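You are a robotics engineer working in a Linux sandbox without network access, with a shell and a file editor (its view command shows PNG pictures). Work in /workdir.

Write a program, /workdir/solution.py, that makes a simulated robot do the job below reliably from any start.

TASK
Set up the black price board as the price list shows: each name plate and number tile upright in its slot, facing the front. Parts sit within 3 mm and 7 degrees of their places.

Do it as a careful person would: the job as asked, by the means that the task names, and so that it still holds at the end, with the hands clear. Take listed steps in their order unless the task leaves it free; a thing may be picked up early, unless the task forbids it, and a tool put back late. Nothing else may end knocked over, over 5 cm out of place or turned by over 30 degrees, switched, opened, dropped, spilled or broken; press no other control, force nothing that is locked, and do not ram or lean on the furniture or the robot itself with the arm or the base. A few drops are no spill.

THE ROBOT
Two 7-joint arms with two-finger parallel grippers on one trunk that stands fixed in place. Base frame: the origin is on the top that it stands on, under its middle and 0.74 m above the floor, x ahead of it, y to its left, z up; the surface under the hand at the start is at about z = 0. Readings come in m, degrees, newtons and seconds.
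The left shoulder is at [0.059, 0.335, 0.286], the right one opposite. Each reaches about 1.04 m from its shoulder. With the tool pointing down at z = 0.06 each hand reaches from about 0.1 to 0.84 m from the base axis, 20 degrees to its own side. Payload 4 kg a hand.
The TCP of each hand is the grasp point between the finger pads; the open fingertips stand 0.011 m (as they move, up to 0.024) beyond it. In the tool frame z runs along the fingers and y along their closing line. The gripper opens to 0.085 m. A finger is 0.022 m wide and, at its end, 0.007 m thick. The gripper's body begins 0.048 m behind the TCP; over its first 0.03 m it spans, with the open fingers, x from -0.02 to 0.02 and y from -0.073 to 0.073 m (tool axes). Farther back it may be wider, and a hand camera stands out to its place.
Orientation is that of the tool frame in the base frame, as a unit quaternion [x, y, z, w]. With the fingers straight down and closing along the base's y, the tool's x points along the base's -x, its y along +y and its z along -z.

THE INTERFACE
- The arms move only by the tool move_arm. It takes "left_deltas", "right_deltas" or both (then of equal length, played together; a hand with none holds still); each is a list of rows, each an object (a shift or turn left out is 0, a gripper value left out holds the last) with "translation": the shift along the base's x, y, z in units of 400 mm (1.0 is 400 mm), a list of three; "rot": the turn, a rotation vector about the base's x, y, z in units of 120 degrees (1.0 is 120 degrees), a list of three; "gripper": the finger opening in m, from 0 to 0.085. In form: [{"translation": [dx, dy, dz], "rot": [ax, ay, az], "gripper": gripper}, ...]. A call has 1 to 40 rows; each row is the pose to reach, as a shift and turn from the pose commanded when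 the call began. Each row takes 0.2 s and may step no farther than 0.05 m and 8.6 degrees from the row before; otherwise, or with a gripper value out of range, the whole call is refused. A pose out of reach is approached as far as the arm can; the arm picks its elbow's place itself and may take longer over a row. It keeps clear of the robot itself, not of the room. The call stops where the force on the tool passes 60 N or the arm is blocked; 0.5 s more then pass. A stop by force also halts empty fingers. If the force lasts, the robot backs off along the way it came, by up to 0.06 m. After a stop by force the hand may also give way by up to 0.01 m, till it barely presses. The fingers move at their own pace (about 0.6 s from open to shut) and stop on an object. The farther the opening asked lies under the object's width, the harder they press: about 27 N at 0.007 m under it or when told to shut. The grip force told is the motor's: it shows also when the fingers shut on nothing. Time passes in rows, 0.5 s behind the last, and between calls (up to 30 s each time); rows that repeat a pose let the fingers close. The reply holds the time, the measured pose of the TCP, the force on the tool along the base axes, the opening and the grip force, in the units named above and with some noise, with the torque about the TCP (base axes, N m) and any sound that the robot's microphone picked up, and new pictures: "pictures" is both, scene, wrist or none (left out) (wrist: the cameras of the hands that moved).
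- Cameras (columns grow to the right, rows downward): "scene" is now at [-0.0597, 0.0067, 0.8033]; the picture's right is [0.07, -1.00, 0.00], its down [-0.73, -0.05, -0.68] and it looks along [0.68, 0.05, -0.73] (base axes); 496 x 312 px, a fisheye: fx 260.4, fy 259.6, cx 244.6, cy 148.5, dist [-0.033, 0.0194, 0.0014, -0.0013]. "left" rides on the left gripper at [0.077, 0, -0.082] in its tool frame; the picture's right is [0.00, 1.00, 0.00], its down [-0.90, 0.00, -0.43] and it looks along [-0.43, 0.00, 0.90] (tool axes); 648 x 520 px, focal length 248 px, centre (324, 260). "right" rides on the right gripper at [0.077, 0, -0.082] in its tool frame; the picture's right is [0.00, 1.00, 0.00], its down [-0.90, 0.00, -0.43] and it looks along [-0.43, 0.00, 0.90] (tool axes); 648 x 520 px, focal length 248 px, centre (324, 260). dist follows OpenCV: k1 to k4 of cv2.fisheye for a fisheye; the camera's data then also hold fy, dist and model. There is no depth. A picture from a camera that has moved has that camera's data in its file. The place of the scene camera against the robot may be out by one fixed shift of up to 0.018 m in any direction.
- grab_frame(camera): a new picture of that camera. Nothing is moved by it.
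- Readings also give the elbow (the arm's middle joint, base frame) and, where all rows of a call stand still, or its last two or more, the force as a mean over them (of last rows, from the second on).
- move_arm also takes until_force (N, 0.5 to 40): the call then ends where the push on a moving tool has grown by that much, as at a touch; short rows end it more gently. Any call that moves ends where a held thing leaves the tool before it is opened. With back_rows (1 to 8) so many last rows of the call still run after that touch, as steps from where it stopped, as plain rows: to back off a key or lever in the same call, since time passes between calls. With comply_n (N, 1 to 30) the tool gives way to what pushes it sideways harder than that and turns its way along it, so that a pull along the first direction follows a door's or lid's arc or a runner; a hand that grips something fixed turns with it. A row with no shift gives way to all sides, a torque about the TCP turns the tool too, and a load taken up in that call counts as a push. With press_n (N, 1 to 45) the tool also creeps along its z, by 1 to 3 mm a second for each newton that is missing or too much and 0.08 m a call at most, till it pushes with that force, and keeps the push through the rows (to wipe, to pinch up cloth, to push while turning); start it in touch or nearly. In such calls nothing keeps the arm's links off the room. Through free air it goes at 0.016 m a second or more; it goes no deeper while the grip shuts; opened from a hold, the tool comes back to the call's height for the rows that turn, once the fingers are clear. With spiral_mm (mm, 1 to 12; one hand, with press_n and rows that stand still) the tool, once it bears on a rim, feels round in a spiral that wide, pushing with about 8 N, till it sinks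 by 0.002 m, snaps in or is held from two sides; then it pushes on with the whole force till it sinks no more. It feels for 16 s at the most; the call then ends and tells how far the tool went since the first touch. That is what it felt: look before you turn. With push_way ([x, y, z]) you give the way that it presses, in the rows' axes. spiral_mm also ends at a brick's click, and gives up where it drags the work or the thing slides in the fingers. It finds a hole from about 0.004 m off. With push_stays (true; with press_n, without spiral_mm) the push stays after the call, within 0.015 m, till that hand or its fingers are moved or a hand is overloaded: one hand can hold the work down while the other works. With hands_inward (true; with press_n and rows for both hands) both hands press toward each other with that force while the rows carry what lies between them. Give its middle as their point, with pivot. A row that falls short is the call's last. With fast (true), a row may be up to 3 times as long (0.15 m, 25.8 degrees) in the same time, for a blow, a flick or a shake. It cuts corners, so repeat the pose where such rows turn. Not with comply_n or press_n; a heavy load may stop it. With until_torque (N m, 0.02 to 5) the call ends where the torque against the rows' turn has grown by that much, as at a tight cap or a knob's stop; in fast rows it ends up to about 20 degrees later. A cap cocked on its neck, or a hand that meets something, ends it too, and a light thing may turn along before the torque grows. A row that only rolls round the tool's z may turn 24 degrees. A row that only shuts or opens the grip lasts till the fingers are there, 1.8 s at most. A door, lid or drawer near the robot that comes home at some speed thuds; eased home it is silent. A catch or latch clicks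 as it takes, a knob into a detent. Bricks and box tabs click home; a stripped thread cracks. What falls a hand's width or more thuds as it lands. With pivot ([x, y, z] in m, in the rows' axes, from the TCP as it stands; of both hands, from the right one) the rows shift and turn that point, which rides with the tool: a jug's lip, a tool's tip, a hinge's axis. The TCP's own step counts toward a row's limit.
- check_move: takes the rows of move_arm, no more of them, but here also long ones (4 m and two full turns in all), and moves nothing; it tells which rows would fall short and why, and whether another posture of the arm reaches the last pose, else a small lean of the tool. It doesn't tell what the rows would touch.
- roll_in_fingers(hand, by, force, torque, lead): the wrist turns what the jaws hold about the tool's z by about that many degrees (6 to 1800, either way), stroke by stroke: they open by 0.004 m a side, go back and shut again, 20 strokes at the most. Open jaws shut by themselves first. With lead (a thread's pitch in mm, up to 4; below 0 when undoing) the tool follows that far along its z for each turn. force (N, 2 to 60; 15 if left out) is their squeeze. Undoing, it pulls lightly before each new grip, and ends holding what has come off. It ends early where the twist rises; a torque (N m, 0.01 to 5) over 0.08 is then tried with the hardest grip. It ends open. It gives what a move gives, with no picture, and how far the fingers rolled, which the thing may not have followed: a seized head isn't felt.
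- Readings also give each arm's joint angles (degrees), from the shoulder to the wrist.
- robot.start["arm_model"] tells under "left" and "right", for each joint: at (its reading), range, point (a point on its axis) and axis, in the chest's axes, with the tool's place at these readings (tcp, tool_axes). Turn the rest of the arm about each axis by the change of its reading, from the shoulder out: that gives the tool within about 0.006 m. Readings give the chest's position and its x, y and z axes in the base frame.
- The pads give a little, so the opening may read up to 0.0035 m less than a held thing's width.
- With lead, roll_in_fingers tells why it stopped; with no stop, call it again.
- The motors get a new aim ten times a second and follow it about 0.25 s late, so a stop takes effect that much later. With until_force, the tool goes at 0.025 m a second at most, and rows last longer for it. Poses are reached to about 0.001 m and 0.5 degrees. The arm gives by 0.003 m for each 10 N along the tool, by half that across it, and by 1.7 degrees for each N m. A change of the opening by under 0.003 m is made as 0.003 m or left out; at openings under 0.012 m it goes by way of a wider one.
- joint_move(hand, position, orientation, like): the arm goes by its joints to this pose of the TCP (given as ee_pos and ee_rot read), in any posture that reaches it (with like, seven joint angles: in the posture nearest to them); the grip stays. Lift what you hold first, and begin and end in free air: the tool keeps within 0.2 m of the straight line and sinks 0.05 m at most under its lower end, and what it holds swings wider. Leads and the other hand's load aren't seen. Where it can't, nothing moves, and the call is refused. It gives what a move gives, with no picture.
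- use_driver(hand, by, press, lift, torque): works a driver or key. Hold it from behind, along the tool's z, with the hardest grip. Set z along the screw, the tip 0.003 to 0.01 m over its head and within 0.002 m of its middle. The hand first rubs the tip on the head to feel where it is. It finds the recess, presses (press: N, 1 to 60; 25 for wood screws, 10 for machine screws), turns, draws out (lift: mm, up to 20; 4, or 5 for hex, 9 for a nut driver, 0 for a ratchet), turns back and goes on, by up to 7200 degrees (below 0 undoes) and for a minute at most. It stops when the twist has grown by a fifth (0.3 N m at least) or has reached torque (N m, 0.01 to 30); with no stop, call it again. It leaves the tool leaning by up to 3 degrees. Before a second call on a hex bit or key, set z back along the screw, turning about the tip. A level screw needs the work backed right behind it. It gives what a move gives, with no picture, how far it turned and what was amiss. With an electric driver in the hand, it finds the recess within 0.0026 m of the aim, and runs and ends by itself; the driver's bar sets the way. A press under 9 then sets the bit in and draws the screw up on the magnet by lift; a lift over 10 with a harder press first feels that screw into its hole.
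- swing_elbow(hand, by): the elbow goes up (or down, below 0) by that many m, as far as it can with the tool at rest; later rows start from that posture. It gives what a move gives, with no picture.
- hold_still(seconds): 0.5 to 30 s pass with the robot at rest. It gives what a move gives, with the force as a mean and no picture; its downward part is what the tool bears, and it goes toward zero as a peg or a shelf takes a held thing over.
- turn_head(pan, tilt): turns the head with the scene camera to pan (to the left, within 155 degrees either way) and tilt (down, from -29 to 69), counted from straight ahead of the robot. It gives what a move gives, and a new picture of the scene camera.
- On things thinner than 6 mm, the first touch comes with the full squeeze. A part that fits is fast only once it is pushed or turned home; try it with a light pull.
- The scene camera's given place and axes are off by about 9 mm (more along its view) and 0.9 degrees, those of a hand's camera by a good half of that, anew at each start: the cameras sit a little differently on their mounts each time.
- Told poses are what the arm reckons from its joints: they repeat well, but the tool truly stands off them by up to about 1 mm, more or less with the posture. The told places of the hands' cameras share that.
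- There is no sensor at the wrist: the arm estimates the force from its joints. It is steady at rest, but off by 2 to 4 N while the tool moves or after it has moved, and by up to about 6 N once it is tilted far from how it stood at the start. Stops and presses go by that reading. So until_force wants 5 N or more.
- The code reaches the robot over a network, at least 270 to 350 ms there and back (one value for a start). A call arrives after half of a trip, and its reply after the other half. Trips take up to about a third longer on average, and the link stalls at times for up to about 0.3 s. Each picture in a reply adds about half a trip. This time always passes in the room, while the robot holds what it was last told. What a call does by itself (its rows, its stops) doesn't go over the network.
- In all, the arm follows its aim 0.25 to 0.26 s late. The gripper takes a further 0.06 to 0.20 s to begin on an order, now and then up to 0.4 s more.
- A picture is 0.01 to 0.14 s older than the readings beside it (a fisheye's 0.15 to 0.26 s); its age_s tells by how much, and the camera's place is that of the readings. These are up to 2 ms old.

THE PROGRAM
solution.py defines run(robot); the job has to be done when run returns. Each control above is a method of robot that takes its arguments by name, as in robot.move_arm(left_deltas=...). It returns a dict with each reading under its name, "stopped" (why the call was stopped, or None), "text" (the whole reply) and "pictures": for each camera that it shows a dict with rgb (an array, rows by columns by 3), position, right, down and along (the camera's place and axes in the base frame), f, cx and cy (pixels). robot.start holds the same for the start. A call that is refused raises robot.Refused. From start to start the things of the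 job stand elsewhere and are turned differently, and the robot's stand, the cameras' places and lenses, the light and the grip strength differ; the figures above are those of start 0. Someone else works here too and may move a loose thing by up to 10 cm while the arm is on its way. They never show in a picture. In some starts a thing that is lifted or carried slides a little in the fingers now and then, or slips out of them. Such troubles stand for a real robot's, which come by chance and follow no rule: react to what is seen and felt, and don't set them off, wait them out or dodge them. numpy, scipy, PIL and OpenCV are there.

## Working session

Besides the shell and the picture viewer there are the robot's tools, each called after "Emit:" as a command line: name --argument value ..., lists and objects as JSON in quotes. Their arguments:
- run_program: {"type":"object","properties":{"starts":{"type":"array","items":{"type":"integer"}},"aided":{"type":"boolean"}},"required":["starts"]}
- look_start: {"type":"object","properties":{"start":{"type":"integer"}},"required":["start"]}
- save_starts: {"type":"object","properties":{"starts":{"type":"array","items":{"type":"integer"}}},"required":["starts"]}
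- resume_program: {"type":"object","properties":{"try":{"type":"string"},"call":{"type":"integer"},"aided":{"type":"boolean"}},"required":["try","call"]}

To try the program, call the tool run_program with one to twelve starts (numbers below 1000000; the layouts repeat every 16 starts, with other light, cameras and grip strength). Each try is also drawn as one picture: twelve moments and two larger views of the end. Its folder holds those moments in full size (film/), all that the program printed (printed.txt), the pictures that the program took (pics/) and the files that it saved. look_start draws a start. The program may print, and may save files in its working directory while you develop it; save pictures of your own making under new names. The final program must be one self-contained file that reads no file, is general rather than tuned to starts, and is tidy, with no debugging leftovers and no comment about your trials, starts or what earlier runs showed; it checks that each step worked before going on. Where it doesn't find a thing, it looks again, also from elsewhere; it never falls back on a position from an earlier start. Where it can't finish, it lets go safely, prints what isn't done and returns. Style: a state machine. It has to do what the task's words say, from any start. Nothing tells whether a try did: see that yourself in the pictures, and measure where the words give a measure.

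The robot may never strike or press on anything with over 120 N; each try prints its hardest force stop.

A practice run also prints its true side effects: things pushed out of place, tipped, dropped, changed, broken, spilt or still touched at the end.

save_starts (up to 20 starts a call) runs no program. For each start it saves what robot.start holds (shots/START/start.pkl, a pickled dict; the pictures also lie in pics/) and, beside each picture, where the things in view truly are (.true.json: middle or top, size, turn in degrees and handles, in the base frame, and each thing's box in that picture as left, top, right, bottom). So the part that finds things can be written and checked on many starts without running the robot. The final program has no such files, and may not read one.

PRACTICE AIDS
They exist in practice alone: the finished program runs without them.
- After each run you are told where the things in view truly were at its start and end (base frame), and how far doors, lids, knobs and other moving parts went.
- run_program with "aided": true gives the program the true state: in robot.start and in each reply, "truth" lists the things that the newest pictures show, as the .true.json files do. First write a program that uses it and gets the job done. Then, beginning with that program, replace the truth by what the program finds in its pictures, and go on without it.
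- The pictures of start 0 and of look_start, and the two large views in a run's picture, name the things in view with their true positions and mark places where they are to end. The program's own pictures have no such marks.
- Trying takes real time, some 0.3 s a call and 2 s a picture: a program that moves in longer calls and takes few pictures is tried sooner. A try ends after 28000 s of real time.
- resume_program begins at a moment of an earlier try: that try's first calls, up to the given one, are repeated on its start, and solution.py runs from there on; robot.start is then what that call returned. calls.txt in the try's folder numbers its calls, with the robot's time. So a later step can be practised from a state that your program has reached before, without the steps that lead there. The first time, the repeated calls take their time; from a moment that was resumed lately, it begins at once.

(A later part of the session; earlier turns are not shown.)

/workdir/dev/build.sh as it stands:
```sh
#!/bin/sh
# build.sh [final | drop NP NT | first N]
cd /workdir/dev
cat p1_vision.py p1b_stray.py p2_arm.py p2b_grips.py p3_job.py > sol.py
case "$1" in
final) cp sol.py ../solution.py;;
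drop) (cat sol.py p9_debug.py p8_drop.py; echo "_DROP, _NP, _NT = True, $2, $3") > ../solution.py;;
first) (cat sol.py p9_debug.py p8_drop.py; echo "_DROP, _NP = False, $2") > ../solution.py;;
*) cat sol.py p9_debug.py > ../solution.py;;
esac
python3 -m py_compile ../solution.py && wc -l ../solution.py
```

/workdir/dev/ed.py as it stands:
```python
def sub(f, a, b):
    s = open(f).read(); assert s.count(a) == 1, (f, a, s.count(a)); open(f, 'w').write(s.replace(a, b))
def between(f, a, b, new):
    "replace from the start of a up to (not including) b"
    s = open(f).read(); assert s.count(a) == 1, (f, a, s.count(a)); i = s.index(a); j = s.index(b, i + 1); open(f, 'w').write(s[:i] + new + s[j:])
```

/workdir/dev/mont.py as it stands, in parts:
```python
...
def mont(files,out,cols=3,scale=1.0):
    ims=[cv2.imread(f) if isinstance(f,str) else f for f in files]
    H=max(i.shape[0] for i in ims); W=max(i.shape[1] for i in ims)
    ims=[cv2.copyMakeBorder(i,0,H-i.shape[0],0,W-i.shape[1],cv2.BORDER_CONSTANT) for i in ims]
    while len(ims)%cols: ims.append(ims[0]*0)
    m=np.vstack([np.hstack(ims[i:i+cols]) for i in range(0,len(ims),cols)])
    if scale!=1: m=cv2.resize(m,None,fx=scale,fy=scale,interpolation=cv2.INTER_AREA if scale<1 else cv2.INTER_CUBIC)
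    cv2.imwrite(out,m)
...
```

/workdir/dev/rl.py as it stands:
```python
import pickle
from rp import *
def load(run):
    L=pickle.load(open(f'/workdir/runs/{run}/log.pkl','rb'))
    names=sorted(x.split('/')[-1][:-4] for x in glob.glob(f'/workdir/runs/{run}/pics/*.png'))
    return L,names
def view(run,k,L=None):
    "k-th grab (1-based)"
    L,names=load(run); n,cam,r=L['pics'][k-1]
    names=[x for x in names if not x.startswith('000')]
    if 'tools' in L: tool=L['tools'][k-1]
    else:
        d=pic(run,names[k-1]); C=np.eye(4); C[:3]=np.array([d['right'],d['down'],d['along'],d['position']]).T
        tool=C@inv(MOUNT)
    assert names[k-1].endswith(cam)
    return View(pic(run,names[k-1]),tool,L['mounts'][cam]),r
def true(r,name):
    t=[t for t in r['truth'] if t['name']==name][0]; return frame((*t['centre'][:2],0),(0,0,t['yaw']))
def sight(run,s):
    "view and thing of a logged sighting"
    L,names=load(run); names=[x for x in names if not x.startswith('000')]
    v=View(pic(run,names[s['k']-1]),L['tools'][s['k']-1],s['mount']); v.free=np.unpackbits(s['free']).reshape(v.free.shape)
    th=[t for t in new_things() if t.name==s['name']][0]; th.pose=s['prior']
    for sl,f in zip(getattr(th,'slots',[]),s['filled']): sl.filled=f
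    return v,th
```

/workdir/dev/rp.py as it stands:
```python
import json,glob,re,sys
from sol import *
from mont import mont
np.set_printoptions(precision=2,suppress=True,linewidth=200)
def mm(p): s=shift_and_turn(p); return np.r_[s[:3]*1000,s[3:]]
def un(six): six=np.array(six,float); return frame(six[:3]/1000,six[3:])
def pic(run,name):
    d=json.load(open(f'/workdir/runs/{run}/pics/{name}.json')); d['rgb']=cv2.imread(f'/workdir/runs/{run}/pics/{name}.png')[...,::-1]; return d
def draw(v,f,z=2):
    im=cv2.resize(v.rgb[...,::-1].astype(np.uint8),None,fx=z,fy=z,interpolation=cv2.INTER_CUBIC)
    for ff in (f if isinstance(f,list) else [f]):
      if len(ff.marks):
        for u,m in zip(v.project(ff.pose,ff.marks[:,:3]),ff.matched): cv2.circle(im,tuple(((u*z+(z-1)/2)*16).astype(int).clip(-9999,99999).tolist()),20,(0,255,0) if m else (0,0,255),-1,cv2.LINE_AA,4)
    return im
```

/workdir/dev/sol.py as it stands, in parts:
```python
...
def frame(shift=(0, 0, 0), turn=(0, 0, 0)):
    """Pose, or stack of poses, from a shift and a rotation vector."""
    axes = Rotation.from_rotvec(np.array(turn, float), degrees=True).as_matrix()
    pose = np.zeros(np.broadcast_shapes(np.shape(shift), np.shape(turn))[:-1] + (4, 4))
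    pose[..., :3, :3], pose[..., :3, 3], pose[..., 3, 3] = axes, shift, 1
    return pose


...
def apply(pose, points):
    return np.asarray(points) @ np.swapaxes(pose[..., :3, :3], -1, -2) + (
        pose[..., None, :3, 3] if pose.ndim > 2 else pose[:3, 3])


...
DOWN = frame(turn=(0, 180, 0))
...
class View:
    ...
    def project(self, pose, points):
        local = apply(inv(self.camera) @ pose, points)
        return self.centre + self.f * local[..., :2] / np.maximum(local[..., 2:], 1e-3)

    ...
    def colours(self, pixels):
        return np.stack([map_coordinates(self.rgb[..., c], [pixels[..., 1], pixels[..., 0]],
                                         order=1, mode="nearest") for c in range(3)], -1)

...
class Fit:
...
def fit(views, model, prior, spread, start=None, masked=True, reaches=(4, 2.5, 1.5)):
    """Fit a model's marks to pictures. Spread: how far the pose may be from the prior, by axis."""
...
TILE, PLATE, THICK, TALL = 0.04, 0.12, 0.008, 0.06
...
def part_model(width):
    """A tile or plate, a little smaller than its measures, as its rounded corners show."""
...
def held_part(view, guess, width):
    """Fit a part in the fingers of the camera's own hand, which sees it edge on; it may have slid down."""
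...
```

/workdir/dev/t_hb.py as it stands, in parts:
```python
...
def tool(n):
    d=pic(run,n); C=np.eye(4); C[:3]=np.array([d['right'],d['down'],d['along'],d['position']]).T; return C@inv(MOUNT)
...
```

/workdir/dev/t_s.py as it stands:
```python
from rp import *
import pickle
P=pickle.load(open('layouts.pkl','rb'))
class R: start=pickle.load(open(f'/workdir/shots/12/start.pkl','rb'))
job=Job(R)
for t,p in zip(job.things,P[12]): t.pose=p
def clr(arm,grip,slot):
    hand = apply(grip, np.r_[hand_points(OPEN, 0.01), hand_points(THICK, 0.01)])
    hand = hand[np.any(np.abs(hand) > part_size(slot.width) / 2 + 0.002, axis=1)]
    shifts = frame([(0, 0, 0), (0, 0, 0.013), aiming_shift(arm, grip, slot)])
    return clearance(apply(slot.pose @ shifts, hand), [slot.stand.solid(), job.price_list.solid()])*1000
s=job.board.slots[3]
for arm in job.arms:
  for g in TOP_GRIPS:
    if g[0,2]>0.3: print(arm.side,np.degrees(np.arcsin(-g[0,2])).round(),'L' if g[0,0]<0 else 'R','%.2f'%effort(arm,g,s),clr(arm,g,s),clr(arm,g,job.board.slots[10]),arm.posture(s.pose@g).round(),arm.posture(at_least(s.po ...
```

View /workdir/dev/m.png

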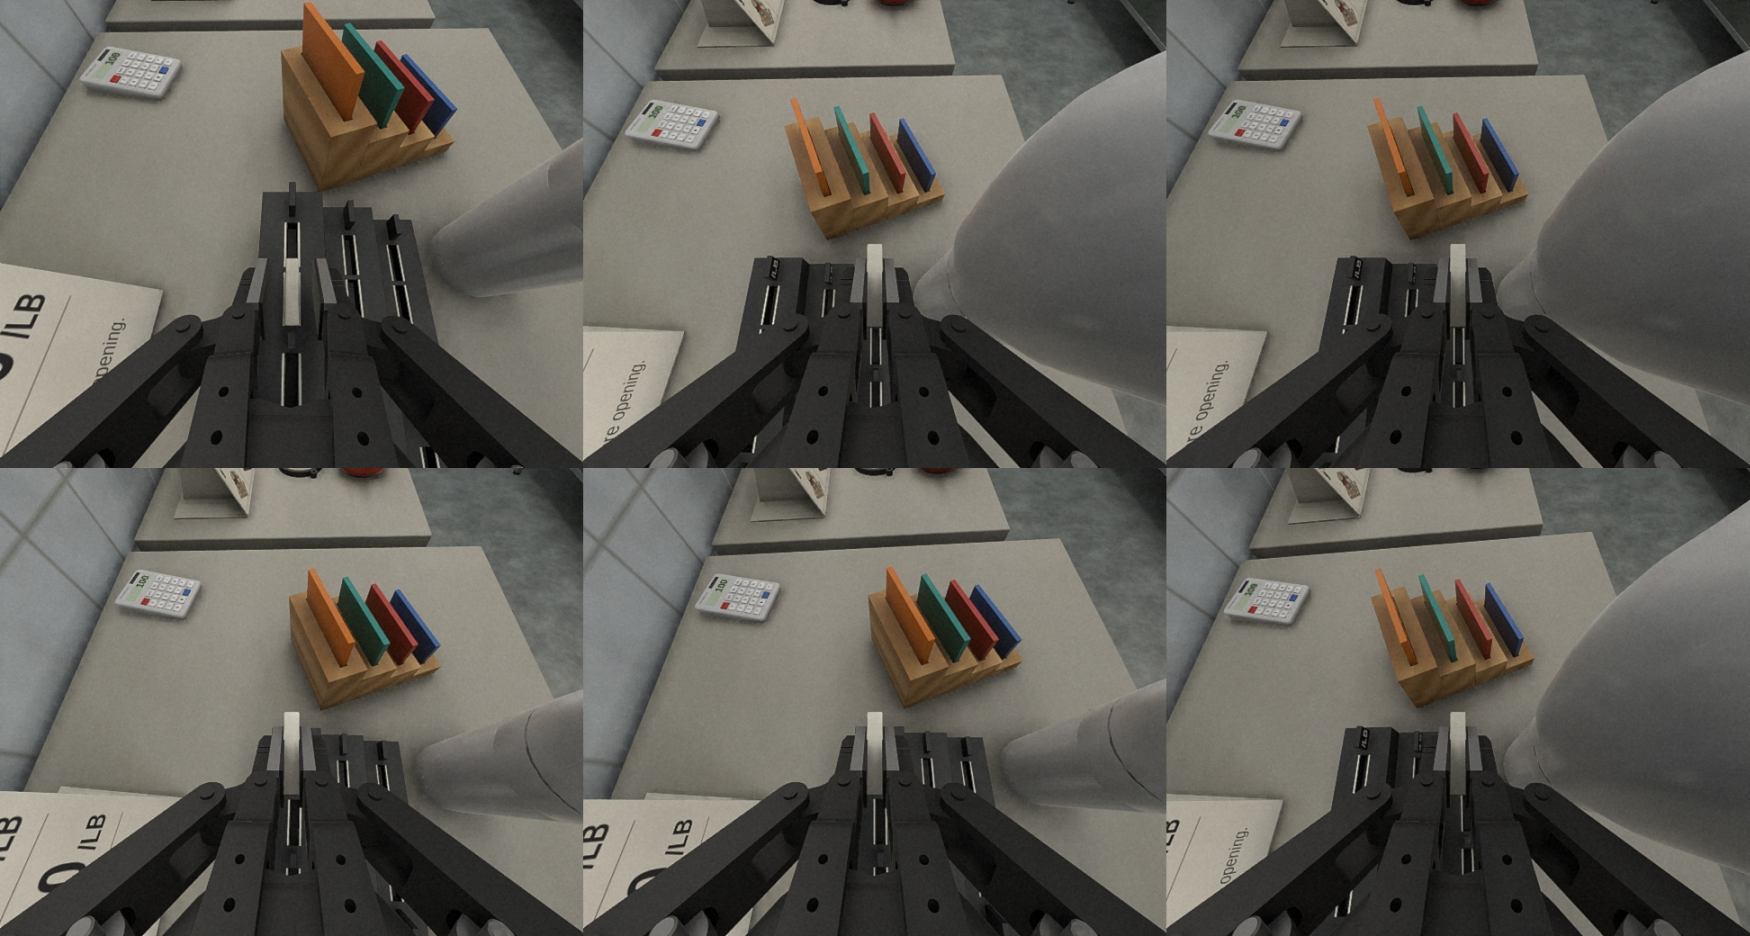

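```bash
cd /workdir/dev; python3 - <<'EOF'
from ed import *
between('p2b_grips.py', 'TOP_GRIPS = [', 'def span_of', '''def top_grip(side, lean):
    """A grip by the faces from the top, with the camera to the left (0) or right (180), leaning toward it."""
    height = TALL / 2 - 0.01 + 0.014 * np.sin(np.radians(lean)) ** 2
    return frame((0, 0, height), (0, 0, side)) @ frame(turn=(0, -lean, 0)) @ frame((0, 0, 0.012)) @ DOWN


TOP_GRIPS = [top_grip(side, lean) for side in (0, 180) for lean in range(-24, 49, 8)]


def by_the_top(grip, width):
    """Whether a part can be set into a slot with this grip, under the eye of the hand's camera."""
    x, _, z = apply(grip, (0, 0, 0.012))
    upright = abs(grip[1, 1]) > 0.98 and grip[2, 2] < -0.64 and grip[2, 0] < 0.44
    return upright and abs(x) < width / 2 - 0.015 and 0.014 < z < 0.035


''')
EOF
./build.sh first 2; python3 t_s.py
```

```text
1862 ../solution.py
left -24.0 L 2.21 [10.   11.78 19.  ] [22.85 31.22 41.43] [  79.   47.    0.   87.  -12.   23. -158.] [  79.   35.    0.   77.   -7.   45. -164.]
left -32.0 L 2.22 [10.   12.35 20.04] [23.94 33.36 43.39] [  78.   45.    0.   96.  -42.   10. -127.] [  78.   31.    0.   87.  -13.   31. -158.]
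left -40.0 L 2.30 [ 4.15 13.32 13.  ] [15.38 25.25 35.39] [ 77.  45.   0. 104.  47. -12. 144.] [  77.   29.    0.   97.  -31.   17. -139.]
left -48.0 L 3.02 [-4.    0.77 13.  ] [ 6.11 13.75 22.24] [ 76.  47.   0. 111.  25. -26. 167.] [ 76.  29.   0. 105. -94.  11. -76.]
left -24.0 R 1.41 [10.   11.78 19.  ] [22.85 31.22 41.43] [ 79.  47.   0.  87. -12.  23.  22.] [79. 35.  0. 77. -7. 45. 16.]
right -24.0 L 3.96 [10.   11.78 19.  ] [22.85 31.22 41.43] [ 55.  24.   0. 155.  32.  25.   2.] [ 55. -10.   0. 137.  14.  74.  28.]
right -32.0 L 3.29 [10.   12.35 20.04] [23.94 33.36 43.39] [ 61.  30.   0. 150.  27.  32.   1.] [ 61.  -3.   0. 135.  15.  77.  21.]
right -40.0 L 2.82 [ 4.15 13.32 13.  ] [15.38 25.25 35.39] [ 65.  36.   0. 145.  24.  40.   0.] [ 65.   5.   0. 134.  15.  79.  16.]
right -48.0 L 2.55 [-4.    0.77 13.  ] [ 6.11 13.75 22.24] [ 68.  42.   0. 139.  22.  46.  -1.] [ 68.  13.   0. 132.  16.  81.  12.]
right -24.0 R 5.30 [10.   11.78 19.  ] [22.85 31.22 41.43] [  55.   24.    0.  155.   32.   25. -178.] [  55.  -10.    0.  137.   14.   74. -152.]
```

Emit:
run_program --starts '[12]' --aided true

```text
start 12: the program ran to its end; ended at 401 s after 236 calls; force stops 0; side effects: none; picture: runs/023_start12/film.png
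truly, at the start (base frame, m): price board middle [0.221, -0.198, 0.062], turned -91.0 degrees; number zero tile middle [0.196, 0.214, 0.04], turned -100.0 degrees; number two tile middle [0.167, 0.054, 0.04], turned -100.0 degrees; number three tile middle [0.253, 0.203, 0.07], turned -100.0 degrees; number four tile middle [0.244, 0.15, 0.07], turned -100.0 degrees; number five tile middle [0.234, 0.097, 0.07], turned -100.0 degrees; number five tile middle [0.224, 0.044, 0.07], turned -100.0 degrees; number seven tile middle [0.301, 0.14, 0.1], turned -100.0 degrees; number eight tile middle [0.291, 0.087, 0.1], turned -100.0 degrees; number nine tile middle [0.281, 0.033, 0.1], turned -100.0 degrees; gouda name plate middle [0.238, -0.507, 0.118], turned -70.0 degrees; price list middle [0.538, -0.093, 0.133], turned -94.0 degrees; number six tile middle [0.31, 0.193, 0.1], turned -100.0 degrees; plate rack middle [0.165, -0.533, 0.051], turned -70.0 degrees; calculator middle [0.558, -0.68, 0.01], turned -102.0 degrees; number rack middle [0.239, 0.123, 0.042], turned -100.0 degrees
truly, at the end (base frame, m): price board middle [0.221, -0.198, 0.062], turned -91.0 degrees; number zero tile middle [0.161, -0.32, 0.04], turned -91.0 degrees; number two tile middle [0.167, 0.054, 0.04], turned -100.0 degrees; number three tile middle [0.162, -0.274, 0.04], turned -91.0 degrees; number four tile middle [0.244, 0.15, 0.07], turned -100.0 degrees; number five tile middle [0.234, 0.097, 0.07], turned -100.0 degrees; number five tile middle [0.224, 0.044, 0.07], turned -100.0 degrees; number seven tile middle [0.301, 0.14, 0.1], turned -100.0 degrees; number eight tile middle [0.291, 0.087, 0.1], turned -100.0 degrees; number nine tile middle [0.281, 0.033, 0.1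], turned -100.0 degrees; feta name plate middle [0.189, -0.524, 0.092], turned -70.0 degrees; gouda name plate middle [0.238, -0.507, 0.118], turned -70.0 degrees; brie name plate middle [0.092, -0.559, 0.04], turned -70.0 degrees; swiss name plate middle [0.14, -0.542, 0.066], turned -70.0 degrees; edam bar middle [0.243, 0.675, 0.038], turned -90.0 degrees; plate rack middle [0.165, -0.533, 0.051], turned -70.0 degrees
Not done: name plate of step 1 from below, digit 1 of step 1 from below, name plate of step 2 from below, digit 1 of step 2 from below, digit 2 of step 2 from below, digit 3 of step 2 from below, name plate of step 3 from below, digit 1 of step 3 from below, digit 2 of step 3 from below, digit 3 of step 3 from below
```

```bash
cd /workdir/runs/023_start12; grep -v '^      err\|check' debug.txt | awk '/^CHOOSE/{n++} n>=1' | cut -c1-190 | head -110
```

```text
CHOOSE #46 t=161.4 cpu=14 
  #47 t=166.7 join right 0 [0.1876, -0.2445, 0.3099] w 0.0238 F [-0.9, 0.8, -1.2] j [ 54  -7  -1 117  10  90  -1]  
  #48 t=172.9 join right 0 [0.1997, -0.6399, 0.3595] w 0.0238 F [-0.2, 0.8, 1.4] j [-62   4   5  93   0  83   2]  
APPROACH #111 t=172.9 cpu=18 ('numbe0', '->', 'price9', 'price3', 'right', 'span 0.008 tip [2. 0. 8.] z [ 0.14  0.   -0.99] cam [-89.   0. 103.]')
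  #112 t=204.5 join right 0 [0.1983, -0.2129, 0.2752] w 0.0238 F [-0.4, 0.6, 1.1] j [ 36 -12  -1 124  -1  73 -30]  
  #113 t=208.3 join right 0 [0.1966, 0.215, 0.1913] w 0.0238 F [-1.2, 1.5, 0.9] j [75 46 -2 60  2 83  3]  
  #114 pic right 17
   sight number rack True q0=0.95 qmax=0.95 n=1 [ 239.11  122.48 -100.48] 
PICK #114 t=208.3 cpu=18 
  #115 t=213.6 move right 18 [0.1968, 0.2148, 0.1013] w 0.0238 F [0.0, 1.4, 3.0] j [75 51 -2 66  2 71  2]  
  #116 pic right 18
   sight number rack True q0=0.73 qmax=0.73 n=1 [ 238.31  121.75 -100.63] 
  #117 t=216.2 move right 6 [0.1968, 0.2141, 0.0713] w 0.0238 F [0.7, 0.9, 1.2] j [75 54 -2 67  2 68  2]  
  #118 t=218.5 move right 5 [0.1968, 0.2142, 0.0718] w 0.0079 F [0.6, 0.9, 1.4] j [75 53 -2 67  2 68  2]  
   take right span 0.008 tip [2. 0. 8.] z [ 0.14  0.   -0.99] cam [-89.   0. 102.] w 0.0079
  #119 t=220.2 move right 4 [0.1971, 0.2148, 0.0893] w 0.0079 F [-0.1, 0.7, -0.3] j [75 52 -2 66  2 71  2]  
CARRY #119 t=220.2 cpu=18 
  #120 t=222.4 move right 7 [0.1972, 0.2148, 0.2282] w 0.0079 F [-1.0, 2.3, -1.7] j [75 45 -3 54  2 90  2]  
  #121 t=226.5 join right 0 [0.2791, -0.2156, 0.2297] w 0.0079 F [-1.0, 2.2, 1.8] j [ 38   1   2 122   8  62  50]  
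  #122 pic right 19
   held share=0.78 n=39 [ 0.86  0.07 -0.54 -0.15  0.19  0.1 ]
   sight price board True q0=0.87 qmax=0.87 n=1 [ 220.88 -197.66  -91.  ] [-0.34 -0.12 -0.06 -0.04 -0.03 -0.  ]
AIM #122 t=226.5 cpu=18 
  #123 t=228.3 move right 1 [0.2623, -0.2142, 0.2293] w 0.0079 F [1.7, 1.1, -0.2] j [ 39  -1   1 124   7  63  47]  
  #124 t=232.1 move right 15 [0.2628, -0.2142, 0.1582] w 0.0079 F [0.4, 0.6, 0.0] j [ 38   7   0 132   8  46  45]  
  #125 pic right 20
   held share=0.82 n=40 [ 0.14 -0.1  -0.12 -0.    0.08  0.04]
   sight price board True q0=0.87 qmax=0.87 n=1 [ 221.02 -197.59  -91.06] [-0.41  0.01 -0.39 -0.08 -0.03 -0.06]
INSERT #125 t=232.1 cpu=19 
  #126 t=234.5 move right 4 [0.2792, -0.2145, 0.1557] w 0.0079 F [0.6, 1.4, -0.2] j [ 37   9   1 130  10  46  46]  
  #127 t=236.8 move right 10 [0.2787, -0.2149, 0.1431] w 0.0079 F [0.7, -1.8, 0.6] j [ 37  11   1 132  10  43  45] stopped in row 7 (right hand): the force on the tool changed by as much as 
   touch [ 0.04 -0.72 11.96] [-0.17  0.   -0.  ]
  #128 t=243.7 move right 3 [0.2797, -0.2169, 0.1317] w 0.0079 F [-1.3, 1.4, 0.1] j [ 36  13   1 133  10  40  47] stopped in row 3 (right hand): it sank and bears again, or is held from two 
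   STOPPED stopped in row 3 (right hand): it sank and bears again, or is held from two sides; the commanded pose is now the measured one
   SPIRAL ['the right tool went since the first touch: [0.0012, -0.0017, 0.0002]', 'stopped in row 3 (right hand): it sank and bears again, or is held from two sides; the commanded pose is n
RELEASE #128 t=243.7 cpu=19 
  #129 t=245.4 move right 3 [0.2797, -0.2171, 0.1317] w 0.0241 F [-1.0, 1.2, -0.1] j [ 36  13   1 133  10  40  47]  
  #130 t=246.8 move right 3 [0.2794, -0.217, 0.1905] w 0.0241 F [0.3, -0.1, 0.3] j [ 35   5   0 127   8  54  50]  
  #131 pic right 21
   stands k 21 True share=0.79 n=15 [ 0.36  0.12  0.15 -0.17  0.11 -0.19]
CHOOSE #131 t=246.8 cpu=19 
  #132 t=251.1 join right 0 [0.2401, -0.4287, 0.2758] w 0.0241 F [-0.2, 1.1, -0.2] j [-21 -11   2 122   4  71  33]  
  #133 t=254.0 join right 0 [0.1995, -0.6402, 0.3599] w 0.0241 F [0.6, 0.8, 1.0] j [-63   4   3  93   0  83   1]  
APPROACH #156 t=254.0 cpu=21 ('price9', '->', 'price3', 'price3', 'right', 'span 0.008 tip [ 8.  0. 17.] z [ 0.64  0.   -0.77] cam [-119.    0.   48.]')
  #157 t=268.3 join right 0 [0.2396, -0.4243, 0.2758] w 0.0241 F [-0.4, -0.7, 0.9] j [-33   1 -24 116  12  80  15]  
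  #158 t=273.2 join right 0 [0.2795, -0.2091, 0.1912] w 0.0241 F [-0.1, 0.2, 1.2] j [ 54  26  -1 113  22  77  22]  
  #159 pic right 22
   sight price board True q0=0.85 qmax=0.85 n=1 [ 221.68 -197.36  -91.45] [-0.66  0.67 -0.1   0.12 -0.03 -0.45]
PICK #159 t=273.2 cpu=22 
  #160 t=275.9 move right 6 [0.2784, -0.2093, 0.1648] w 0.0241 F [0.2, 1.0, -0.2] j [ 54  29  -1 115  22  73  20]  
  #161 pic right 23
   sight price board True q0=0.80 qmax=0.80 n=1 [ 221.24 -197.73  -91.07] [-0.27  0.24 -0.13  0.05 -0.07 -0.07]
  #162 t=278.6 move right 6 [0.2786, -0.2087, 0.1352] w 0.0241 F [0.8, 1.7, -0.8] j [ 54  33  -1 116  23  68  17]  
  #163 t=280.9 move right 5 [0.2786, -0.2088, 0.1352] w 0.0079 F [0.9, 1.4, -0.6] j [ 54  33  -1 116  23  68  17]  
   take right span 0.008 tip [ 7.  0. 17.] z [ 0.64  0.   -0.77] cam [-120.   -0.   48.] w 0.0079
  #164 t=282.6 move right 4 [0.2786, -0.2088, 0.153] w 0.0079 F [0.1, 2.5, -0.8] j [ 54  30  -2 115  23  71  19]  
CARRY #164 t=282.6 cpu=22 
  #165 t=284.3 move right 4 [0.2783, -0.2082, 0.2319] w 0.0079 F [0.6, 0.5, 0.5] j [ 53  22  -3 110  22  84  24]  
  #166 t=286.4 join right 0 [0.1608, -0.3131, 0.2297] w 0.0079 F [2.1, 1.0, 0.3] j [ 61   5  -3 134  16  78  16]  
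  #167 pic right 24
   held share=0.86 n=42 [ 1.82  0.04 -0.14  0.28 -0.11  0.14]
   sight price board True q0=0.93 qmax=0.93 n=1 [ 220.97 -197.89  -91.01] [-0.11 -0.03  0.08 -0.13  0.15 -0.01]
AIM #167 t=286.4 cpu=22 
  #168 t=288.3 move right 1 [0.1773, -0.3115, 0.2298] w 0.0079 F [0.4, 2.2, -2.2] j [ 59   6  -1 133  18  78  19]  
  #169 t=294.3 move right 26 [0.1778, -0.3115, 0.1013] w 0.0079 F [0.0, 1.2, -0.5] j [ 61  30   2 143  24  46   7]  
  #170 pic right 25
   held share=0.84 n=42 [ 1.7  -0.21 -0.23 -0.7  -0.37 -0.34]
   sight price board True q0=0.91 qmax=0.91 n=1 [ 221.64 -197.67  -91.2 ] [-0.35  0.63 -0.01 -0.06  0.01 -0.2 ]
INSERT #170 t=294.3 cpu=22 
  #171 t=296.7 move right 4 [0.1609, -0.3088, 0.0988] w 0.0079 F [2.3, -0.2, 0.6] j [ 65  30   0 144  22  45   3]  
  #172 t=298.9 move right 10 [0.1607, -0.309, 0.089] w 0.0079 F [-0.1, 1.6, -0.7] j [ 65  32   0 145  23  42   2] stopped in row 7 (right hand): the force on the tool changed by as much as w
   touch [-0.78  0.14 14.25] [0. 0. 0.]
  #173 t=306.5 move right 3 [0.1606, -0.3114, 0.0746] w 0.0079 F [-1.7, 1.1, 1.4] j [ 66  37   1 145  25  40  -1] stopped in row 3 (right hand): it sank and bears again, or is held from two 
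   STOPPED stopped in row 3 (right hand): it sank and bears again, or is held from two sides; the commanded pose is now the measured one
   SPIRAL ['the right tool went since the first touch: [0.0, -0.0026, -0.0143]', 'stopped in row 3 (right hand): it sank and bears again, or is held from two sides; the commanded pose is now
RELEASE #173 t=306.5 cpu=22 
  #174 t=308.2 move right 3 [0.1606, -0.3115, 0.0746] w 0.0241 F [-1.8, 1.0, 0.3] j [ 66  37   1 145  25  39  -1]  
  #175 t=310.2 move right 6 [0.1607, -0.3121, 0.1897] w 0.0241 F [0.2, 0.7, -0.3] j [ 63  12  -3 138  18  69  11]  
  #176 pic right 26
   stands k 26 True share=0.84 n=41 [-0.22  0.6  -0.55 -0.15 -0.17  0.7 ]
CHOOSE #176 t=310.2 cpu=22 
  #177 t=315.8 join right 0 [0.1801, -0.476, 0.2746] w 0.0241 F [-0.4, 0.8, 0.0] j [-21  -5   4 122  16  78  29]  
  #178 t=318.6 join right 0 [0.2001, -0.6402, 0.3599] w 0.0241 F [1.1, 1.7, 1.1] j [-62   4   4  93   0  83   1]  
APPROACH #212 t=318.6 cpu=24 ('numbe4', '->', 'price2', 'price2', 'left', 'span 0.008 tip [2. 0. 8.] z [ 0.14  0.   -0.99] cam [-89.   0. 103.]')
  #213 t=334.9 join left 0 [0.2274, 0.4217, 0.2754] w 0.0238 F [-0.8, -0.7, 3.8] j [-38 -14   0 124  -6  70 -31]  
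  #214 t=339.0 join left 0 [0.2538, 0.2042, 0.1907] w 0.0238 F [1.1, 0.2, 2.2] j [ 16  -2  -5 134 -12  48 -92]  
  #215 pic left 27
   sight number rack True q0=0.90 qmax=0.90 n=1 [ 238.27  123.43 -100.63] [-0.3  -0.8  -0.44  0.14 -0.07 -0.63]
PICK #215 t=339.0 cpu=24 
  #216 t=343.0 move left 12 [0.2532, 0.2049, 0.1319] w 0.0238 F [-1.2, -0.4, 3.5] j [ 17   7  -5 141 -15  31 -89]  
  #217 pic left 28
   sight number rack True q0=0.79 qmax=0.79 n=1 [ 238.04  123.14 -100.86] [ 0.03 -0.97  0.17  0.12 -0.16 -0.86]
  #218 t=345.6 move left 6 [0.2533, 0.2047, 0.1026] w 0.0238 F [0.7, -1.6, 1.9] j [ 20  12  -2 144 -20  23 -83]  
  #219 t=347.9 move left 5 [0.2532, 0.2048, 0.1023] w 0.0079 F [0.6, -1.6, 1.7] j [ 20  12  -2 144 -20  23 -83]  
   take left span 0.008 tip [2. 0. 9.] z [ 0.14  0.   -0.99] cam [-90.  -0. 103.] w 0.0079
  #220 t=349.5 move left 4 [0.2536, 0.2051, 0.1206] w 0.0079 F [-0.2, -0.6, 0.3] j [ 21   9  -1 142 -17  28 -86]  
CARRY #220 t=349.5 cpu=24 
  #221 t=351.6 move left 6 [0.254, 0.2053, 0.229] w 0.0079 F [-2.4, -1.5, 1.9] j [ 21  -7   0 129 -10  56 -96]  
  #222 t=355.2 join left 0 [0.2075, -0.0343, 0.2293] w 0.0079 F [-0.8, 0.9, 1.0] j [  64   12   -1  108   -4   54 -146]  
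  #223 t=358.2 join left 0 [0.162, -0.273, 0.2299] w 0.0079 F [-1.8, -0.2, 1.8] j [  80   39    1   66   -2   68 -167]  
  #224 pic left 29
   held share=0.77 n=37 [ 1.35 -0.26 -0.21  0.15 -0.16 -0.15]
   sight price board True q0=0.96 qmax=0.96 n=1 [ 221.41 -197.39  -91.21] [-0.61  0.39  0.04 -0.05  0.09 -0.21]
AIM #224 t=358.2 cpu=24 
  #225 t=360.1 move left 1 [0.1783, -0.271, 0.2297] w 0.0079 F [1.5, 0.7, 1.8] j [  78   39    1   65   -3   69 -166]  
  #226 t=366.4 move left 27 [0.1785, -0.2715, 0.0987] w 0.0079 F [0.3, -0.3, 1.9] j [  78   47    1   76   -4   50 -164]  
  #227 pic left 30
   held share=0.90 n=43 [-0.34 -0.22  0.07 -0.04 -0.52 -0.12]
   sight price board True q0=0.80 qmax=0.80 n=1 [ 221.2  -197.64  -91.09] [-0.37  0.2   0.02  0.1  -0.02 -0.09]
INSERT #227 t=366.4 cpu=24 
```

```bash
cd /workdir/dev; python3 - <<'EOF'
from rl import *
run='023_start12'; ims=[]
for k,lean in ((20,8),(24,40),(25,40)):
    v,r=view(run,k); g=top_grip(0,lean); guess=v.tool@inv(g)
    f=held_part(v,guess,TILE); print(k,mm(inv(guess)@f.pose),f.share)
    for sp in (0.003,):
        f2=fit([v],part_model(TILE),guess,(sp,0.002,0.006,0.5,0.3,0.5),f.pose,False,(2.5,2,2)); print('   ',mm(inv(guess)@f2.pose),f2.share)
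    t=[t for t in r['truth'] if 'zero' in t['name']][0]; print('  true',apply(inv(guess),t['centre'])*1000, t['tilt'])
    f0=Fit(guess,f.marks,f.matched)
    im=draw(v,f0,4); ims.append(im[130*4:340*4,260*4:390*4])
mont(ims,'m.png',3,1)
EOF
```

```text
20 [ 0.31 -0.05 -0.4  -0.13  0.31  0.08] 0.8163265306122449
    [ 0.35 -0.04 -0.45 -0.14  0.31  0.12] 0.8163265306122449
  true [-0.84  0.27  0.96] 1
24 [ 1.94  0.04 -0.42  0.29 -0.07  0.14] 0.8571428571428571
    [ 2.64  0.05 -0.6   0.23 -0.04  0.1 ] 0.8367346938775511
  true [0.11 0.29 0.26] 0
25 [ 1.91 -0.18 -0.41 -0.39 -0.26 -0.15] 0.84
    [ 2.94 -0.18 -0.82 -0.44 -0.01 -0.21] 0.82
  true [ 0.04 -0.34 -0.28] 1
```

View /workdir/dev/m.png

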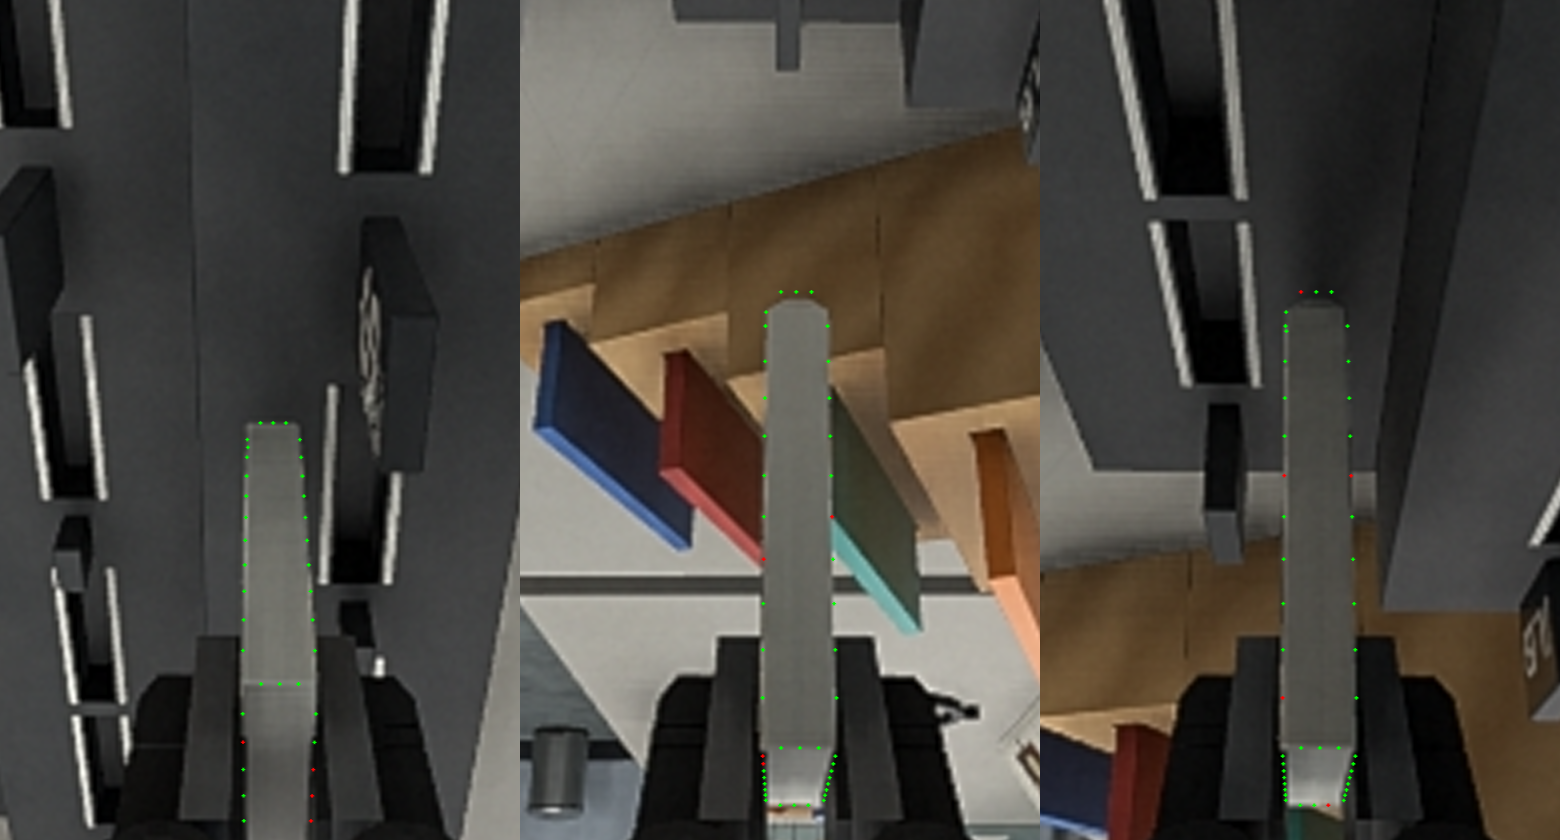

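```bash
cd /workdir/dev; python3 - <<'EOF'
from rl import *
ims=[]
def rect(v,pose,w,s=10):
    x=np.arange(-w*500-6,w*500+6,1/s)/1000; z=np.arange(36,-36,-1/s)/1000
    P=np.stack(np.broadcast_arrays(x[None],0*x[None]+(-.004 if apply(inv(pose),v.camera[:3,3])[1]<0 else .004),z[:,None]),-1)
    im=v.colours(v.project(pose,P.reshape(-1,3))).reshape(len(z),len(x),3)[...,::-1].clip(0,255).astype(np.uint8).copy()
    for a in (-1,1):
        for b in (-1,1): cv2.drawMarker(im,(int((a*w*500+w*500+6)*s),int((36+b*30)*s)),(0,0,255),cv2.MARKER_CROSS,14,1)
    return im
for run in ('022_start12','019_start28'):
    L,_=load(run)
    for e in [e for e in L['events'] if e['kind']=='shown'][:2]:
        v,_=view(run,e['k']); ims.append(rect(v,e['found'],TILE,8))
mont(ims,'m.png',4,1)
EOF
```

```text
(no output)
```

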